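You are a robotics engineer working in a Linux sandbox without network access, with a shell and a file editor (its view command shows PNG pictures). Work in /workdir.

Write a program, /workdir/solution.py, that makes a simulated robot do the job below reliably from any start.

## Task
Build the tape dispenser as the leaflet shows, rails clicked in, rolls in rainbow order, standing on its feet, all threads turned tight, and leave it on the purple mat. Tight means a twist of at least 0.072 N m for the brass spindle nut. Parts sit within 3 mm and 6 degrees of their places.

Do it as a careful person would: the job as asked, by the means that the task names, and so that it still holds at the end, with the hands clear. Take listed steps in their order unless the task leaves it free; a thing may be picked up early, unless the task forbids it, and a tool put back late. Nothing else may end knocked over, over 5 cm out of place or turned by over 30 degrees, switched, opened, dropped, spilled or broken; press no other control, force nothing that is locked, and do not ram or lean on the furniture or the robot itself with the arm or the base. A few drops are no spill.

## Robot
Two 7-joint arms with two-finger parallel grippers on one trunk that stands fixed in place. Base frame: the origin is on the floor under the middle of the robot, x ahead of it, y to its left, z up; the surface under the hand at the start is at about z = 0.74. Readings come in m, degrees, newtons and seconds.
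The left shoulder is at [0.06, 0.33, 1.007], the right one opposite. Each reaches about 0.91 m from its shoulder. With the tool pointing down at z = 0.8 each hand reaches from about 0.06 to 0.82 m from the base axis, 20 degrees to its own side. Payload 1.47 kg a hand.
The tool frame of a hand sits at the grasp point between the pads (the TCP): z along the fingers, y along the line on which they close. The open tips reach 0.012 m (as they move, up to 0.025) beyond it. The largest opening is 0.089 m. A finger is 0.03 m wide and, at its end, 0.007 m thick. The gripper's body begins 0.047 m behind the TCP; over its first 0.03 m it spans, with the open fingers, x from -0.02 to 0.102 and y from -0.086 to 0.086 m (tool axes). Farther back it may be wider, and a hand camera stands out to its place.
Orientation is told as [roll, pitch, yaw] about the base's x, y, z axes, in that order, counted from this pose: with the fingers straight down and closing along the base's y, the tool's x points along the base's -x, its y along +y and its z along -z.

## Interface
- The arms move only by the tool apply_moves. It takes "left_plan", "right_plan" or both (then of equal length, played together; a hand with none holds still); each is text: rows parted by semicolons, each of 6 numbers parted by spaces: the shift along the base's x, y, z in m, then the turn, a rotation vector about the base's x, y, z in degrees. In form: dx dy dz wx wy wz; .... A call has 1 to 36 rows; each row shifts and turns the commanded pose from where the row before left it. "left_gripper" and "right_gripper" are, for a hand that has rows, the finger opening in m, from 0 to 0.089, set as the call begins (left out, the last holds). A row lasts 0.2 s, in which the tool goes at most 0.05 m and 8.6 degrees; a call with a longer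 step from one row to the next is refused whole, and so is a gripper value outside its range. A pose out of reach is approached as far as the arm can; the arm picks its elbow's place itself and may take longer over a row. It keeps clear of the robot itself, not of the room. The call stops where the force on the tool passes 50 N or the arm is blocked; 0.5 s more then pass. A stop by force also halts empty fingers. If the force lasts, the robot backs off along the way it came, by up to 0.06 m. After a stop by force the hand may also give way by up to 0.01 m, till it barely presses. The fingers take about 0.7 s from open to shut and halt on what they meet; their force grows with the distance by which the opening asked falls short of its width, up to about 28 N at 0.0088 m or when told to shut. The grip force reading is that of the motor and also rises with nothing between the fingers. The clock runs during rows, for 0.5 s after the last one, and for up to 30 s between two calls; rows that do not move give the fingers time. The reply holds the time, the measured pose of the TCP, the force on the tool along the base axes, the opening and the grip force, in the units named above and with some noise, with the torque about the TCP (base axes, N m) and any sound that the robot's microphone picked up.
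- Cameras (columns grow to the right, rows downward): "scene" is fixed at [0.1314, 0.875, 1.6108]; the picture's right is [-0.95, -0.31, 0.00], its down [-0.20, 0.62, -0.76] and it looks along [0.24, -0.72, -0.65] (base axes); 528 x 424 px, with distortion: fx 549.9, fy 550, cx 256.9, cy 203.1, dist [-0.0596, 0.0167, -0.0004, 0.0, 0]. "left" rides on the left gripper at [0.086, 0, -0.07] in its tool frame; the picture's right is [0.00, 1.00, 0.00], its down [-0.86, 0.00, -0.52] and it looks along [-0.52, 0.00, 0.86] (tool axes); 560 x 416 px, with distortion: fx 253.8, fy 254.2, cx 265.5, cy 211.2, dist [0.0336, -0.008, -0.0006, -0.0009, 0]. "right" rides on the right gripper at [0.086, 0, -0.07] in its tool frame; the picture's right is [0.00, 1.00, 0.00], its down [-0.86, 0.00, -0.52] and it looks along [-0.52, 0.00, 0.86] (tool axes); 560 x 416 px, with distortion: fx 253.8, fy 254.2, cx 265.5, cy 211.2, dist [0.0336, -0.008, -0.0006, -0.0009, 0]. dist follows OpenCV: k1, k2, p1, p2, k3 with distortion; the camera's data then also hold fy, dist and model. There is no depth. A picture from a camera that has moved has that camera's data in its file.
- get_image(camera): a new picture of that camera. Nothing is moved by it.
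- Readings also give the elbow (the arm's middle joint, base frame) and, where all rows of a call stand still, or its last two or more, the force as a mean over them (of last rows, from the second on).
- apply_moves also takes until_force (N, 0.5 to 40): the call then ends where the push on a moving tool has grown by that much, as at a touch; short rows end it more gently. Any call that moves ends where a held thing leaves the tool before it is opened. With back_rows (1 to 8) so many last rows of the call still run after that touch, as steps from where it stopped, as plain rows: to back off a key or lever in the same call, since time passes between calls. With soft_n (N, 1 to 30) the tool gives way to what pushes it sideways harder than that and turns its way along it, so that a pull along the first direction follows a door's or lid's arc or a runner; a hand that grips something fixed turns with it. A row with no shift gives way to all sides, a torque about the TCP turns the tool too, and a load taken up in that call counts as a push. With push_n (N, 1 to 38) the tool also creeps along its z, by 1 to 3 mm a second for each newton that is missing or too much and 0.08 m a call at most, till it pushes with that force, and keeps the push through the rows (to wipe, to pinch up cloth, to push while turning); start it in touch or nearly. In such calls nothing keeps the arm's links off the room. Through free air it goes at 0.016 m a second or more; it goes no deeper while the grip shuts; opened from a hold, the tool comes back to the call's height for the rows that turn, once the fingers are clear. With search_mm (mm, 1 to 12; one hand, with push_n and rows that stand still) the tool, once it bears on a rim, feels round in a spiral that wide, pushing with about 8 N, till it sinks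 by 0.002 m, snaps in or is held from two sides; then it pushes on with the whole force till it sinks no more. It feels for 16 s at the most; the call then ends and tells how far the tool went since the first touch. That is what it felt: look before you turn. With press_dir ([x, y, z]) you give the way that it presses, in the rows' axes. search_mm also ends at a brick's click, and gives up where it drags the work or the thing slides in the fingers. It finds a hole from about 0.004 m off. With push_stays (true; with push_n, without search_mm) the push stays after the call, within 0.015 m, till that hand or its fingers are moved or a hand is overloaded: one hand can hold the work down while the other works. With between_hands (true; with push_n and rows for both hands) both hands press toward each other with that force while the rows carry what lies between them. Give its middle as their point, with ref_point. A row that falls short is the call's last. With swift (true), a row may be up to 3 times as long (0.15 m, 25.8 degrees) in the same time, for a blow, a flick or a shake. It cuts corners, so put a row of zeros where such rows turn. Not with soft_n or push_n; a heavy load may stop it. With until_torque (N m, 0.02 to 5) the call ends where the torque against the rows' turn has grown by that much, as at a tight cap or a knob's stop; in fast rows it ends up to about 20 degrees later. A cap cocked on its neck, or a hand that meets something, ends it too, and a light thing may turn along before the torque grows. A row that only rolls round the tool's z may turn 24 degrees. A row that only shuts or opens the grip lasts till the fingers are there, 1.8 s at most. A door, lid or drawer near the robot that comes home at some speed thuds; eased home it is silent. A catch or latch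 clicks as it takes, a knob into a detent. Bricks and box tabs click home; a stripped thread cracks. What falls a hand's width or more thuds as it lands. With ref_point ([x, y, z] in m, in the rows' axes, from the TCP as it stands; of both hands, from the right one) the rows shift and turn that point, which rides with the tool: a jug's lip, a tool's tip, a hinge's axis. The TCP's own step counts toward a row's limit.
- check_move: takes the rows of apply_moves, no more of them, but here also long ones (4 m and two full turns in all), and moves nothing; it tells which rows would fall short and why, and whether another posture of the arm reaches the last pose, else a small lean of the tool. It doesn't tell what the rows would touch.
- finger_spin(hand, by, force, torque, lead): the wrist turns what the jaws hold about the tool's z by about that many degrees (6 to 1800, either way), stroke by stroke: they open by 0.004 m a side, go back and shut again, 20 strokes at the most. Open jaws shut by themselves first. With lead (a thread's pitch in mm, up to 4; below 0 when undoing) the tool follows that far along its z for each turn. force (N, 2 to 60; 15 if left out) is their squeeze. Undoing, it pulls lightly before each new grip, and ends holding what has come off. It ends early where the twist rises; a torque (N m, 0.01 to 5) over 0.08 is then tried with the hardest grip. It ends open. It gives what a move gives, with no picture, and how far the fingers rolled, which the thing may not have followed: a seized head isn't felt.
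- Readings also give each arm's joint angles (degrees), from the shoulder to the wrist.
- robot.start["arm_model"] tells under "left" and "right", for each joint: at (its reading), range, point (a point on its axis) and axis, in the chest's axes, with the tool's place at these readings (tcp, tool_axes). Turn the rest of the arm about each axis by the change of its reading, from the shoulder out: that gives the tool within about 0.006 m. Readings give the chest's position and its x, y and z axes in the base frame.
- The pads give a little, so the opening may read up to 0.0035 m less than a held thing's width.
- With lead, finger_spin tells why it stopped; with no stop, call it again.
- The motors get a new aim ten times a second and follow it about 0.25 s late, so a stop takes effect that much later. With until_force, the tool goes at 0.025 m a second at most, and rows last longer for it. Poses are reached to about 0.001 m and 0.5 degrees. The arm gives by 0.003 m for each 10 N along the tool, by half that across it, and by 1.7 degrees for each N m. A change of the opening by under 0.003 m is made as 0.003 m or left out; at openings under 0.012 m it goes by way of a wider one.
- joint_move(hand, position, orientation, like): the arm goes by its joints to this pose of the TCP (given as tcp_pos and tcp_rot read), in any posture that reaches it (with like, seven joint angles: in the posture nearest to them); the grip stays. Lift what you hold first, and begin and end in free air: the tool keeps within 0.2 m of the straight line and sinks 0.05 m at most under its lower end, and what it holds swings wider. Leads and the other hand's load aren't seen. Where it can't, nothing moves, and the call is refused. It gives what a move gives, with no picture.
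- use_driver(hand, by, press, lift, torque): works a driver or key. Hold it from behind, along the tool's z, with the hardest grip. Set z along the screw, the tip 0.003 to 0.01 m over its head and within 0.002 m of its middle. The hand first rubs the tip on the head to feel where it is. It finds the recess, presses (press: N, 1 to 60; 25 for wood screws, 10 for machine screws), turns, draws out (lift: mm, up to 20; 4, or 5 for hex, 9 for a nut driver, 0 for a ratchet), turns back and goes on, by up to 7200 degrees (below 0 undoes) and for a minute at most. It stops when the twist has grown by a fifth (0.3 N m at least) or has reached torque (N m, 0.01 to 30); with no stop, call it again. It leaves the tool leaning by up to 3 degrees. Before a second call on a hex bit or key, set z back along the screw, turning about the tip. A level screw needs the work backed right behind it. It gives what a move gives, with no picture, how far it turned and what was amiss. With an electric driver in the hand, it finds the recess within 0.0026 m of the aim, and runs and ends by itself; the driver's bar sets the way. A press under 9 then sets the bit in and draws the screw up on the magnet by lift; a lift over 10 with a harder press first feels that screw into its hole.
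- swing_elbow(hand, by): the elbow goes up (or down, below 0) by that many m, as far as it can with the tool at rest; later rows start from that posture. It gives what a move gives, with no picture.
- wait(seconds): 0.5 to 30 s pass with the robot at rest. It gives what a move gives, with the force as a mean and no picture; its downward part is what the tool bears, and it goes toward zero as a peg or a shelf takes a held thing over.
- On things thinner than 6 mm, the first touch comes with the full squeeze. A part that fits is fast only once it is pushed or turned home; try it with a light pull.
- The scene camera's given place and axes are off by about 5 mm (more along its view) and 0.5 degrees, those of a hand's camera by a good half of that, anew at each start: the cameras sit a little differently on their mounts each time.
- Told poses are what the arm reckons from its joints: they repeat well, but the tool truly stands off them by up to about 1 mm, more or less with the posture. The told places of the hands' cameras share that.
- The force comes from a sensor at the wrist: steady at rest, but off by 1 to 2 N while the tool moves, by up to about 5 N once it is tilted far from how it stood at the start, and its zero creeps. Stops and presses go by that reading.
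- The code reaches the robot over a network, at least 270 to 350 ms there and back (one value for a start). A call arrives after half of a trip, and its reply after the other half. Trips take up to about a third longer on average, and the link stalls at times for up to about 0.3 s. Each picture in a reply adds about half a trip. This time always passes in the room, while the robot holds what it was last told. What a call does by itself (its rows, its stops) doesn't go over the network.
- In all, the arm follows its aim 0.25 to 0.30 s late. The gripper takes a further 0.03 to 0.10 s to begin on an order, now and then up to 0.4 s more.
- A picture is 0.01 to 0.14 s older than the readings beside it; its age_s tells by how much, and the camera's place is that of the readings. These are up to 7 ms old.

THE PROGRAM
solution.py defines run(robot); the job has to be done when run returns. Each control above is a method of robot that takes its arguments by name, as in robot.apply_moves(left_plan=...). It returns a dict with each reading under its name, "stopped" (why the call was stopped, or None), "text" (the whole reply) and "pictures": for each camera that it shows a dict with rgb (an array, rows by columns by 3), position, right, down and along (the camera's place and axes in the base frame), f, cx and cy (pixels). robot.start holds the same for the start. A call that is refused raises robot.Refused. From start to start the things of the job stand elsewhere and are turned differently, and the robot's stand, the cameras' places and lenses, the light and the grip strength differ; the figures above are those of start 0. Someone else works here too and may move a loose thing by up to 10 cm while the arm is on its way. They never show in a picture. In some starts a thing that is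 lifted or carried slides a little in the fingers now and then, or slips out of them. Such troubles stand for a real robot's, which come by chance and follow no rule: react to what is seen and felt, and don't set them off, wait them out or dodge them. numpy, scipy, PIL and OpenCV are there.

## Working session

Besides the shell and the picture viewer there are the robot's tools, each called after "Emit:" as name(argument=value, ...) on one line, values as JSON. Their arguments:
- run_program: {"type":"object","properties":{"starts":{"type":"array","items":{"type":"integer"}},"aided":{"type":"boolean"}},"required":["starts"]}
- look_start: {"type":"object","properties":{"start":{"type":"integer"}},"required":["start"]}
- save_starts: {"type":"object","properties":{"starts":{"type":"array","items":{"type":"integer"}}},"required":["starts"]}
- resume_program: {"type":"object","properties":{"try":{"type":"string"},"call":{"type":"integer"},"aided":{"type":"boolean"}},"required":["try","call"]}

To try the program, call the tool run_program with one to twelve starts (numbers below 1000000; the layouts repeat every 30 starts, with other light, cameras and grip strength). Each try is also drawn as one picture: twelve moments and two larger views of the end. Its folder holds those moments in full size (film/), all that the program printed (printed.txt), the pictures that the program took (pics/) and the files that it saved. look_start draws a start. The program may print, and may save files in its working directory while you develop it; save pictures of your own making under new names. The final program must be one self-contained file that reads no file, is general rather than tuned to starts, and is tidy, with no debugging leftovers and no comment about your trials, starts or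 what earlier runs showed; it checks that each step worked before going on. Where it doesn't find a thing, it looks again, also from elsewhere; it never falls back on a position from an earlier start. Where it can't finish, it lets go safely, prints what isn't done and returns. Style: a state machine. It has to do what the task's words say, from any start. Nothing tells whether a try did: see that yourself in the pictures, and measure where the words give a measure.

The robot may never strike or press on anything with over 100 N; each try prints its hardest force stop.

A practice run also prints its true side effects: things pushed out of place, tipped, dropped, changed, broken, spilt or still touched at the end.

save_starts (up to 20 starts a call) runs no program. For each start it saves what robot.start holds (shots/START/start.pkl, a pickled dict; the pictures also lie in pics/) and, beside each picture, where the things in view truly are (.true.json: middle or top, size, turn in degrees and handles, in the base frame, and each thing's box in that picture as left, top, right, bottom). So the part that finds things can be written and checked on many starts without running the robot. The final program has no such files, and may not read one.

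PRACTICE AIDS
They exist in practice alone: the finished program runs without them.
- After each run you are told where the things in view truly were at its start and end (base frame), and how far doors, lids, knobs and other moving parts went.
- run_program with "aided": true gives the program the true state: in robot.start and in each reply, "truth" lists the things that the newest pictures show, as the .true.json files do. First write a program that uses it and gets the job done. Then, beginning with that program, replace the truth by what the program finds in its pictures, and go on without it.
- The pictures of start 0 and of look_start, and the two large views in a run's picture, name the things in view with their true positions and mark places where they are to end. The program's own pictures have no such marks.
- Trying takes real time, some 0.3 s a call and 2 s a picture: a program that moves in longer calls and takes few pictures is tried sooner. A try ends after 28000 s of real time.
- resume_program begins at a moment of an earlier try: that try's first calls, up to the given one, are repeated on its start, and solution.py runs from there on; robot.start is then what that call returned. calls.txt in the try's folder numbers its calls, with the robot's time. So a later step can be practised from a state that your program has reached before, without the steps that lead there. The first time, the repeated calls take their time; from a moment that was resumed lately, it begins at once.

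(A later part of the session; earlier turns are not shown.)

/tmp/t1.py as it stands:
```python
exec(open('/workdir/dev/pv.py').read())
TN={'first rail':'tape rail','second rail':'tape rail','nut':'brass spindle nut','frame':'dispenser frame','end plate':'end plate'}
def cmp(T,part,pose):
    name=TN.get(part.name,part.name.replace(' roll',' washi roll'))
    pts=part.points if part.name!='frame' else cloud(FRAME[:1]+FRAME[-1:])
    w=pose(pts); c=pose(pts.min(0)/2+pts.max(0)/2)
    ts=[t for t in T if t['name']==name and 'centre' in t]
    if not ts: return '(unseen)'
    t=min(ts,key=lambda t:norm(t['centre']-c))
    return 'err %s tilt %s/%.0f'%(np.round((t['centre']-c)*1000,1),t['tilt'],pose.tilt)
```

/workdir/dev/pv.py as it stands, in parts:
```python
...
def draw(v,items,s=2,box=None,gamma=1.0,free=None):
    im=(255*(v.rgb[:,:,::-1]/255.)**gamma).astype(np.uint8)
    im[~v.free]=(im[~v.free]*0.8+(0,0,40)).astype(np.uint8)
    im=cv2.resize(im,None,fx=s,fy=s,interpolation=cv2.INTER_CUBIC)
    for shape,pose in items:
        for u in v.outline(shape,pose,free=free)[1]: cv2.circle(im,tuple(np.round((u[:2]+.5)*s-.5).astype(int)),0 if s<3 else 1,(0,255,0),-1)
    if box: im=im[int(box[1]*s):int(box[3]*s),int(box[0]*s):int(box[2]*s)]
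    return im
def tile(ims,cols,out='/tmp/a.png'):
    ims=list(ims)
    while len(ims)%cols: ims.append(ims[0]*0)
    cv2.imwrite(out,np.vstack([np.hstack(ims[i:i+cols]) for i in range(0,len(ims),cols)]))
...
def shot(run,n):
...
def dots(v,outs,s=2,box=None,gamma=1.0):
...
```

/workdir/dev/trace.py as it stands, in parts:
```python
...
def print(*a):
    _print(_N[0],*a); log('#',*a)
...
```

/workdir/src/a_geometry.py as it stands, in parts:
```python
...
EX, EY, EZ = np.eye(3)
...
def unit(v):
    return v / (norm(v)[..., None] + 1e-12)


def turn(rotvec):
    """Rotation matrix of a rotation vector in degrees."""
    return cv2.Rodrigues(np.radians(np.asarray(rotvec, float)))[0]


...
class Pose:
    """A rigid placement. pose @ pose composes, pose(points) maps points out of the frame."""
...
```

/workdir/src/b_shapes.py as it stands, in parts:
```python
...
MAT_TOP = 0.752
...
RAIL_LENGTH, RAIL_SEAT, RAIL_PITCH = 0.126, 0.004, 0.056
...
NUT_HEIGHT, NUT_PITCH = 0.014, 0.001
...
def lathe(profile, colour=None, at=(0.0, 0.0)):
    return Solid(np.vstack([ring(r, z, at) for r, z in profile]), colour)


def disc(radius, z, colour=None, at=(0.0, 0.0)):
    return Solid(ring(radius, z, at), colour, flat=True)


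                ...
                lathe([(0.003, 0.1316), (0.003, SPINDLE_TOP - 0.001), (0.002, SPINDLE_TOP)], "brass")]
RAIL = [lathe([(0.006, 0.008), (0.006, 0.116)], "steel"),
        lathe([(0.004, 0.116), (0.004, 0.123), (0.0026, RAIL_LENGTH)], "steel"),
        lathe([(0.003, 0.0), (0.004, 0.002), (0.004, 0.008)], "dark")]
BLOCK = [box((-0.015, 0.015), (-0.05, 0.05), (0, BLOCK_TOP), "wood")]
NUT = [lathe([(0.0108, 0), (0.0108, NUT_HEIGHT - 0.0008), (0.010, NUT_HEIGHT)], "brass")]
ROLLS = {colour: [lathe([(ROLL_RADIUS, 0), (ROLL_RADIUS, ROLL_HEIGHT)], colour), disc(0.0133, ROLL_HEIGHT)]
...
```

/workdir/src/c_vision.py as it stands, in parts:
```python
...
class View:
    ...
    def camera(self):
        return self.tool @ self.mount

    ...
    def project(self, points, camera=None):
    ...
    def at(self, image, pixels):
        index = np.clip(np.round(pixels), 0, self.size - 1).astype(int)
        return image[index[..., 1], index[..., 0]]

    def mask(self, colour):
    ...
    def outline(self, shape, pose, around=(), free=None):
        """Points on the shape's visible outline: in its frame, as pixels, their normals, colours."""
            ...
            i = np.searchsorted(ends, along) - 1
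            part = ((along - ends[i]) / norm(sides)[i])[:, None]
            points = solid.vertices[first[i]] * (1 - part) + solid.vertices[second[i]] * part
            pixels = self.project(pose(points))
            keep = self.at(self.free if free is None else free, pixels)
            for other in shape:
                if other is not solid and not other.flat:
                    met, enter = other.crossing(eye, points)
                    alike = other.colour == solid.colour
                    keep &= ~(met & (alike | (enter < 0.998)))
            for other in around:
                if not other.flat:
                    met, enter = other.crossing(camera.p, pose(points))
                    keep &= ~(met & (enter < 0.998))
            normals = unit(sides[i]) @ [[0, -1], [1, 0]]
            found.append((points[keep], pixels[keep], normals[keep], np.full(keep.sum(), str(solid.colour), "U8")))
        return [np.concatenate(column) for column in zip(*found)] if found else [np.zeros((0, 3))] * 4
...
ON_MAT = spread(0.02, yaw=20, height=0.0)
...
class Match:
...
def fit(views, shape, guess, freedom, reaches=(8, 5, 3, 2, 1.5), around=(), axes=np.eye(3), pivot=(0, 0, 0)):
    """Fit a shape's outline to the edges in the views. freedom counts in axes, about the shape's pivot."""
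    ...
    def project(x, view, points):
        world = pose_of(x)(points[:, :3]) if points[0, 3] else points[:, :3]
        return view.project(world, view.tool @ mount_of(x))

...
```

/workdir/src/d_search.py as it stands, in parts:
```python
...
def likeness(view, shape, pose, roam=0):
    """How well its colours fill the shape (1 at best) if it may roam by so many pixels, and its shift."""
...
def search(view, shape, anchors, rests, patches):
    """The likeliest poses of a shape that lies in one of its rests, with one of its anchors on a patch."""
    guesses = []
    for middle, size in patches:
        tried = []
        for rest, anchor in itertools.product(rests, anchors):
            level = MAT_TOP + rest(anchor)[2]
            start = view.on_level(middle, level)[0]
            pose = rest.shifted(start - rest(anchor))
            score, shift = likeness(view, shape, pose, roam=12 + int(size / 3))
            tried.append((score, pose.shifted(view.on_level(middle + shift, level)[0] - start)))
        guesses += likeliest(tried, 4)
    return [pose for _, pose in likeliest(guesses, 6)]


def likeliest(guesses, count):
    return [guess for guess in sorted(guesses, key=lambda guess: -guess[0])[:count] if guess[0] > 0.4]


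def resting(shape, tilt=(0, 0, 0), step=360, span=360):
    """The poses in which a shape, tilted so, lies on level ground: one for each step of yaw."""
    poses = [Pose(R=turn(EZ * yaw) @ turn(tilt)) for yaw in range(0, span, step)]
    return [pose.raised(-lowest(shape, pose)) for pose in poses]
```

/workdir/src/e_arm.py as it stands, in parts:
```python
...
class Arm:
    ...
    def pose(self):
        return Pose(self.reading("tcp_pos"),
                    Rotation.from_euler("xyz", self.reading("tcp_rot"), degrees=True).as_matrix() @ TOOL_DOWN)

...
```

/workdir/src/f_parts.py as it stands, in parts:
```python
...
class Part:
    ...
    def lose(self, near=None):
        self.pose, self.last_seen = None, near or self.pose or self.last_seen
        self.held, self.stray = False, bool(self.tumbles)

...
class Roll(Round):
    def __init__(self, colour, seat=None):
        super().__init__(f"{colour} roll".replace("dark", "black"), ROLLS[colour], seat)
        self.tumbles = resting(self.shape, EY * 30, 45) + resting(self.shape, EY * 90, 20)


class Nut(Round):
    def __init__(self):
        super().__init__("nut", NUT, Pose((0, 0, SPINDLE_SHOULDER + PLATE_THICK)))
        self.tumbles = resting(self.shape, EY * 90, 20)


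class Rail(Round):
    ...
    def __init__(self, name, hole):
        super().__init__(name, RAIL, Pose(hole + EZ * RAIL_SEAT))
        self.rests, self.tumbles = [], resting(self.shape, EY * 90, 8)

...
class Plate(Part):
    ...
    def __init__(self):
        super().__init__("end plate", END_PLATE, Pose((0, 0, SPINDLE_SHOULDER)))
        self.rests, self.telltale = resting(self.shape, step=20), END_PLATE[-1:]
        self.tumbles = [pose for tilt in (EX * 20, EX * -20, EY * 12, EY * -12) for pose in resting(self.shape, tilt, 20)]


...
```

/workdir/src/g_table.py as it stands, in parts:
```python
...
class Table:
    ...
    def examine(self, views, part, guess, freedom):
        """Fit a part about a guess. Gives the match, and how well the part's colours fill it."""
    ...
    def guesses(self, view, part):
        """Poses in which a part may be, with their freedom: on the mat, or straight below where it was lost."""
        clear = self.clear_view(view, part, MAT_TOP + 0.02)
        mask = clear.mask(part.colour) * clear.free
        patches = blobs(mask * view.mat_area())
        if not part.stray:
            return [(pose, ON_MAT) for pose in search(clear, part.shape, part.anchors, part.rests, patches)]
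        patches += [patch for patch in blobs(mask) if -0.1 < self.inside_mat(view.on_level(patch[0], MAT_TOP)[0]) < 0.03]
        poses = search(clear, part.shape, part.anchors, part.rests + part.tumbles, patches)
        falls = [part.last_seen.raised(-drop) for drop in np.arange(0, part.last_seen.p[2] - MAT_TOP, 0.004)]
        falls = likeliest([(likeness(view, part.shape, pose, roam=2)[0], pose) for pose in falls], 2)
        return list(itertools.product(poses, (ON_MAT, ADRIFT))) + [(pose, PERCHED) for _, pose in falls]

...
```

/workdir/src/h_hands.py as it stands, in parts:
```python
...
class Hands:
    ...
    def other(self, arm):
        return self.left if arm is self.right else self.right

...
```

View /tmp/a.png

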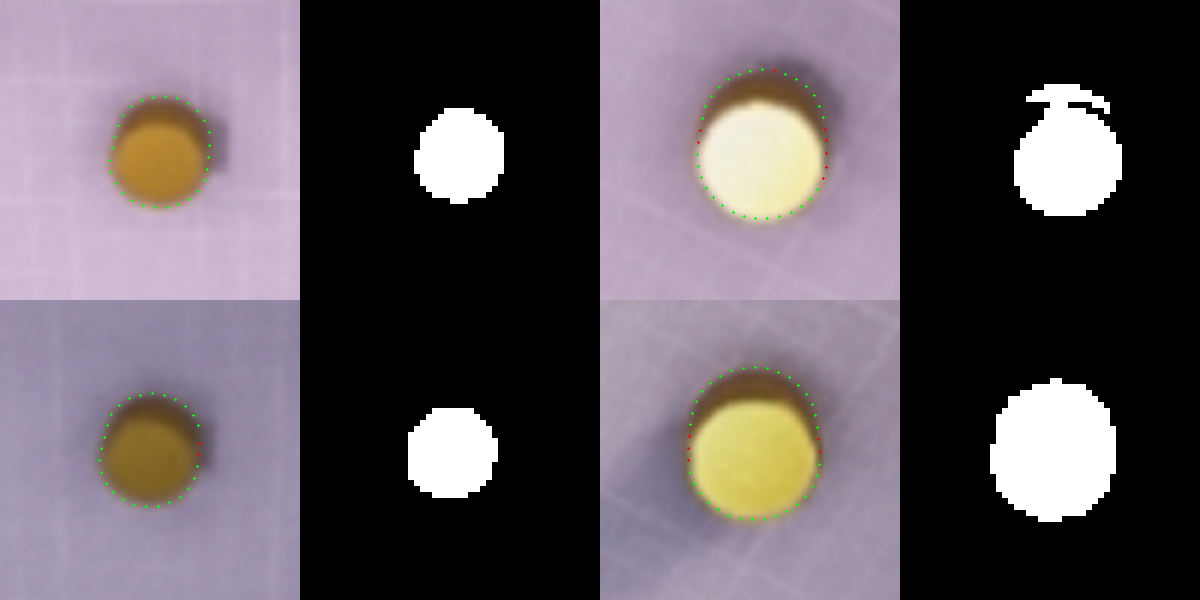

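```bash
cd /workdir && cat > /tmp/t5.py <<'E'
exec(open('/tmp/t1.py').read())
ims=[]
for run,n in (('020_start2',84),('020_start2',86),('020_start2',92),('020_start7',86),('020_start7',92),('020_start16',86)):
    v=shot(run,n); t=v.table; r=t.rails[0]; r.lose(Pose((0,0,MAT_TOP)))
    outs=[]
    for g,f in t.guesses(v,r):
        if f is ON_MAT:
            m,fill=t.examine([v],r,g,f); print(run,n,'%.2f'%likeness(v,RAIL,g)[0],'->','%.2f %d fill %.2f'%(m.support,m.count,fill),cmp(v.d['truth'],r,m.pose)); outs.append(v.outline(RAIL,m.pose))
    im=dots(v,outs[:0],1); mk=v.mask('steel')>0
    im2=im.copy(); im2[mk]=(0,255,0); im2[v.mask('dark')>0]=(255,0,0)
    ims.append(im2[:330])
tile(ims,2)
E
python /tmp/t5.py
```

```text
020_start2 84 0.52 -> 0.61 106 fill 0.53 err [-1.8  0.2 -0.2] tilt 90/90
020_start2 84 0.48 -> 0.54 106 fill 0.44 err [-1.1  2.9 -0.2] tilt 90/90
020_start2 84 0.47 -> 0.59 118 fill 0.24 err [ 2.  -1.4 -0.2] tilt 90/90
020_start2 84 0.42 -> 0.61 105 fill 0.26 err [-2.3  8.4 -0.2] tilt 90/90
020_start2 86 0.57 -> 0.59 121 fill 0.59 err [-1.7  0.1 -0.2] tilt 90/90
020_start2 86 0.50 -> 0.56 125 fill 0.49 err [-3.5  0.9 -0.2] tilt 90/90
020_start2 86 0.49 -> 0.80 136 fill 0.48 err [-1.   0.5 -0.2] tilt 90/90
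020_start2 86 0.41 -> 0.56 125 fill 0.50 err [-3.5  0.9 -0.2] tilt 90/90
020_start2 92 0.73 -> 0.54 143 fill 0.67 err [-0.6 -0.4 -0.2] tilt 90/90
020_start2 92 0.61 -> 0.53 148 fill 0.56 err [-2.5  0.4 -0.2] tilt 90/90
020_start2 92 0.60 -> 0.75 103 fill 0.38 err [-2.   4.7 -0.2] tilt 90/90
020_start2 92 0.47 -> 0.52 148 fill 0.56 err [-2.5  0.4 -0.2] tilt 90/90
020_start2 92 0.52 -> 0.72 105 fill 0.33 err [-1.3  6.4 -0.2] tilt 90/90
020_start2 92 0.45 -> 0.48 146 fill 0.68 err [ 0.6  3.6 -0.2] tilt 90/90
020_start7 86 0.61 -> 0.67 126 fill 0.36 err [-4.5  0.6 -0.2] tilt 90/90
020_start7 86 0.50 -> 0.35 124 fill 0.41 err [ 1.4 -2.9 -0.2] tilt 90/90
020_start7 86 0.43 -> 0.66 125 fill 0.30 err [-5.   0.2 -0.2] tilt 90/90
020_start7 92 0.63 -> 0.82 102 fill 0.65 err [-1.6  0.4 -0.2] tilt 90/90
020_start7 92 0.59 -> 0.79 132 fill 0.60 err [ 0.4  0.1 -0.2] tilt 90/90
020_start7 92 0.59 -> 0.51 105 fill 0.32 err [-9.7 -2.4 -0.2] tilt 90/90
020_start7 92 0.54 -> 0.75 126 fill 0.54 err [ 0.1  0.1 -0.2] tilt 90/90
020_start7 92 0.51 -> 0.43 104 fill 0.53 err [-4.  -1.6 -0.2] tilt 90/90
020_start7 92 0.49 -> 0.62 106 fill 0.43 err [-4.7  6.5 -0.2] tilt 90/90
020_start16 86 0.67 -> 0.81 130 fill 0.67 err [-1.7 -0.5 -0.2] tilt 90/90
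020_start16 86 0.51 -> 0.74 136 fill 0.25 err [-6.  -3.8 -0.2] tilt 90/90
020_start16 86 0.49 -> 0.46 147 fill 0.42 err [-1.8 -5.9 -0.2] tilt 90/90
020_start16 86 0.48 -> 0.45 128 fill 0.47 err [-0.1 -2.2 -0.2] tilt 90/90
020_start16 86 0.48 -> 0.58 147 fill 0.32 err [-0.7  1.9 -0.2] tilt 90/90
020_start16 86 0.42 -> 0.61 146 fill 0.33 err [-2.7  2.1 -0.2] tilt 90/90
```

View /tmp/a.png

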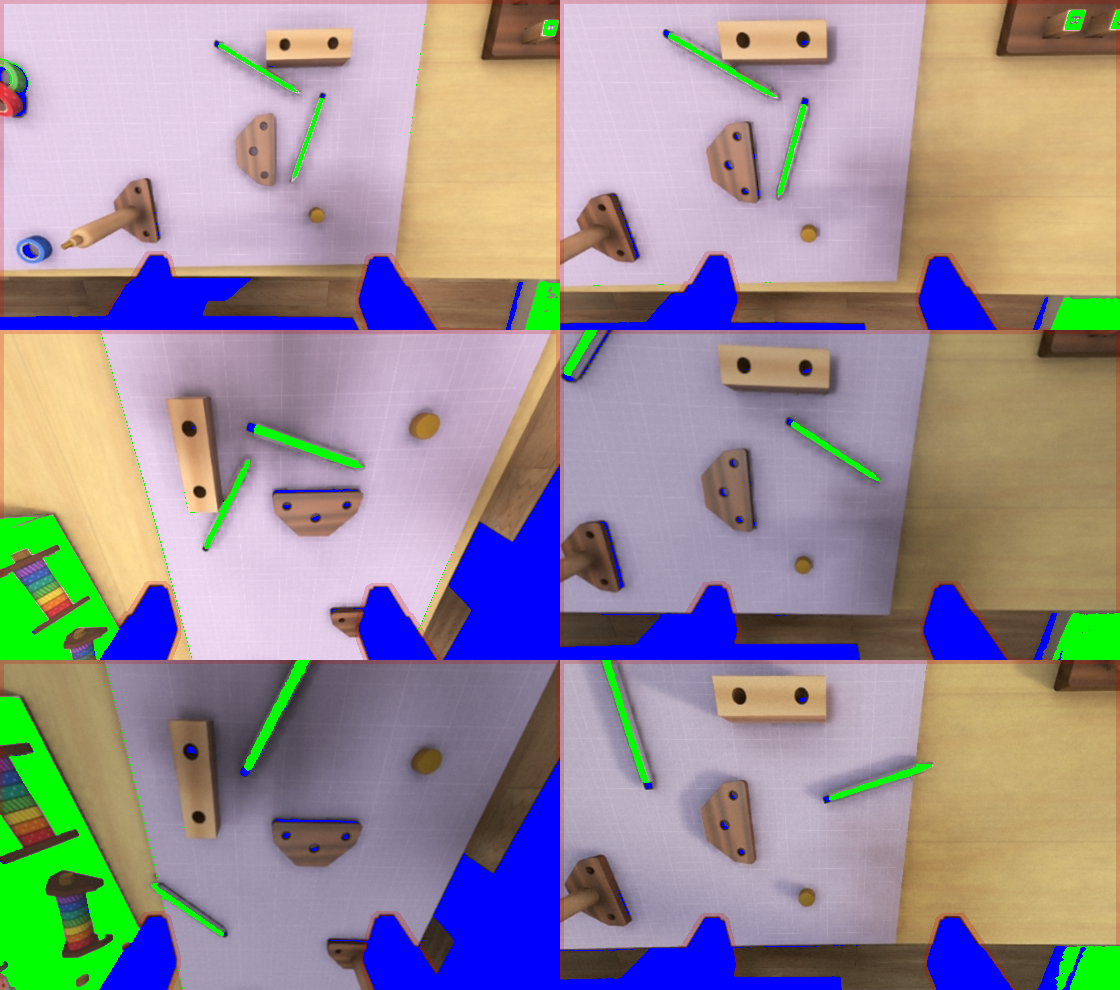

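```bash
cd /workdir && python - <<'P'
def sub(f,a,b):
    s=open(f).read(); assert s.count(a)==1,(f,a,s.count(a)); open(f,'w').write(s.replace(a,b))
sub('src/b_shapes.py','''RAIL = [lathe([(0.006, 0.008), (0.006, 0.116)], "steel"),
        lathe([(0.004, 0.116), (0.004, 0.123), (0.0026, RAIL_LENGTH)], "steel"),''','''RAIL = [lathe([(0.0045, 0.010), (0.0045, 0.115)], "steel"),   # The core: the sides mirror what is around them.
        lathe([(0.006, 0.008), (0.006, 0.116)]),
        lathe([(0.004, 0.116), (0.004, 0.123), (0.0026, RAIL_LENGTH)]),''')
sub('src/b_shapes.py','''NUT = [lathe([(0.0108, 0), (0.0108, NUT_HEIGHT - 0.0008), (0.010, NUT_HEIGHT)], "brass")]''','''NUT = [lathe([(0.0108, 0), (0.0108, NUT_HEIGHT - 0.0008), (0.010, NUT_HEIGHT)], "brass"),
       disc(0.010, NUT_HEIGHT, "brass")]''')
sub('src/c_vision.py','''alike = other.colour == solid.colour''','''alike = other.colour == solid.colour and not solid.flat''')
sub('src/d_search.py','''        guesses += likeliest(tried, 4)
    return [pose for _, pose in likeliest(guesses, 6)]''','''        guesses += likeliest(tried, 2)
    return [pose for _, pose in likeliest(guesses, 5)]''')
sub('src/f_parts.py','''self.tumbles = resting(self.shape, EY * 30, 45) + resting(self.shape, EY * 90, 20)''','''self.tumbles = [resting(self.shape, EY * 30, 45), resting(self.shape, EY * 90, 20)]''')
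sub('src/f_parts.py','''self.tumbles = resting(self.shape, EY * 90, 20)''','''self.tumbles = [resting(self.shape, EY * 90, 20)]''')
sub('src/f_parts.py','''[], resting(self.shape, EY * 90, 8)''','''[], [resting(self.shape, EY * 90, 5)]''')
sub('src/f_parts.py','''        self.tumbles = [pose for tilt in (EX * 20, EX * -20, EY * 12, EY * -12) for pose in resting(self.shape, tilt, 20)]''','''        self.tumbles = [resting(self.shape, tilt, 20) for tilt in (EX * 20, EX * -20, EY * 12, EY * -12)]''')
sub('src/g_table.py','''        poses = search(clear, part.shape, part.anchors, part.rests + part.tumbles, patches)
''','''        poses = sum((search(clear, part.shape, part.anchors, rests, patches) for rests in [part.rests] + part.tumbles), [])
''')
P
sed -i 's/^tile(ims,2)//' /tmp/t5.py; python /tmp/t5.py; cat > /tmp/t6.py <<'E'
exec(open('/tmp/t1.py').read())
for run,n in (('020_start2',86),('020_start2',90),('020_start7',86),('020_start16',90),('020_start7',92),('020_start2',92)):
    v=shot(run,n)
    T=[x for x in v.d['truth'] if x['name']=='brass spindle nut'][0]
    P=Pose((*T['centre'][:2],MAT_TOP)); m=fit([v],NUT,P,ON_MAT)
    d=unit((v.camera.p-P.p)*(1,1,0)); pts=m.pose.p+np.array([turn(EZ*a)@d*0.0108+EZ*z for a in(-30,0,30) for z in(0.004,0.008)]); u=v.project(pts)
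    print(run,n,m.support,m.count,v.at(v.hue,u).round(),v.at(v.saturation,u).round(2),v.at(v.value,u).round(2))
E
python /tmp/t6.py
```

```text
020_start2 84 0.68 -> 0.53 106 fill 0.38 err [-2.6 -2.4  0. ] tilt 90/90
020_start2 84 0.64 -> 0.53 106 fill 0.38 err [-2.6 -2.4  0. ] tilt 90/90
020_start2 84 0.61 -> 0.65 111 fill 0.23 err [-5.3  2.   0. ] tilt 90/90
020_start2 84 0.59 -> 0.64 107 fill 0.24 err [-6.7  0.4  0. ] tilt 90/90
020_start2 86 0.73 -> 0.57 120 fill 0.56 err [-1.  2.  0.] tilt 90/90
020_start2 86 0.68 -> 0.56 124 fill 0.57 err [-2.8  2.9  0. ] tilt 90/90
020_start2 86 0.62 -> 0.80 136 fill 0.67 err [-1.   0.4  0. ] tilt 90/90
020_start2 86 0.57 -> 0.70 138 fill 0.53 err [-1.5  0.5  0. ] tilt 90/90
020_start2 92 0.87 -> 0.54 143 fill 0.72 err [-0.6 -0.5  0. ] tilt 90/90
020_start2 92 0.78 -> 0.52 148 fill 0.64 err [-2.4  0.5  0. ] tilt 90/90
020_start2 92 0.76 -> 0.69 102 fill 0.37 err [-2.1  4.1  0. ] tilt 90/90
020_start2 92 0.66 -> 0.71 102 fill 0.37 err [-1.6  5.1  0. ] tilt 90/90
020_start7 86 0.78 -> 0.67 126 fill 0.31 err [-4.4  0.5  0. ] tilt 90/90
020_start7 86 0.71 -> 0.66 125 fill 0.28 err [-5.1  0.2  0. ] tilt 90/90
020_start7 92 0.83 -> 0.86 101 fill 0.32 err [1.  3.7 0. ] tilt 90/90
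020_start7 92 0.72 -> 0.64 129 fill 0.25 err [-3.4  2.3  0. ] tilt 90/90
020_start7 92 0.73 -> 0.87 105 fill 0.27 err [3.2 1.1 0. ] tilt 90/90
020_start7 92 0.73 -> 0.59 149 fill 0.30 err [-14.  -14.7   0. ] tilt 90/90
020_start16 86 0.76 -> 0.44 129 fill 0.62 err [0.6 0.1 0. ] tilt 90/90
020_start16 86 0.73 -> 0.81 130 fill 0.87 err [-1.7 -0.5  0. ] tilt 90/90
020_start16 86 0.69 -> 0.61 146 fill 0.29 err [-2.7  2.1  0. ] tilt 90/90
020_start16 86 0.67 -> 0.59 147 fill 0.30 err [-0.7  1.9  0. ] tilt 90/90
020_start2 86 0.9 50 [ 9. 29. 16. 28.  3. 20.] [0.29 0.56 0.36 0.56 0.24 0.42] [0.48 0.46 0.47 0.46 0.52 0.48]
020_start2 90 0.9117647058823529 68 [16. 28. 22. 27. 11. 21.] [0.36 0.51 0.44 0.54 0.29 0.41] [0.42 0.47 0.44 0.45 0.49 0.48]
020_start7 86 0.8431372549019608 51 [10. 23.  2. 30. 16. 27.] [0.26 0.41 0.22 0.57 0.34 0.52] [0.46 0.44 0.47 0.44 0.46 0.45]
020_start16 90 0.9420289855072463 69 [16. 29. 16. 29. 13. 23.] [0.34 0.57 0.35 0.58 0.31 0.44] [0.49 0.51 0.5  0.49 0.52 0.49]
020_start7 92 0.7804878048780488 82 [28. 31. 28. 33. 24. 30.] [0.52 0.6  0.55 0.63 0.45 0.59] [0.44 0.46 0.47 0.49 0.46 0.49]
020_start2 92 0.8433734939759037 83 [25. 29. 28. 31. 25. 29.] [0.47 0.57 0.55 0.62 0.47 0.57] [0.47 0.48 0.49 0.52 0.49 0.52]
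```

```bash
cd /workdir && cat > /tmp/t7.py <<'E'
exec(open('/tmp/t1.py').read())
ims=[]
for run,n in (('020_start2',86),('020_start2',92),('020_start7',86),('020_start16',86)):
    v=shot(run,n); t=v.table; r=t.rails[0]; r.lose(Pose((0,0,MAT_TOP)))
    g=t.guesses(v,r)[0][0]; u=v.project(g((0,0,0.063))); b=(int(u[0])-70,max(int(u[1])-55,0),int(u[0])+70,max(int(u[1])-55,0)+110)
    print(cmp(v.d['truth'],r,g))
    im=draw(v,[],4,b); ims.append(im)
tile(ims,2)
E
python /tmp/t7.py
```

```text
err [-0.4 -0.8  0. ] tilt 90/90
err [-0.3  0.5  0. ] tilt 90/90
err [-1.2 -1.3  0. ] tilt 90/90
err [-1.1 -0.8  0. ] tilt 90/90
```

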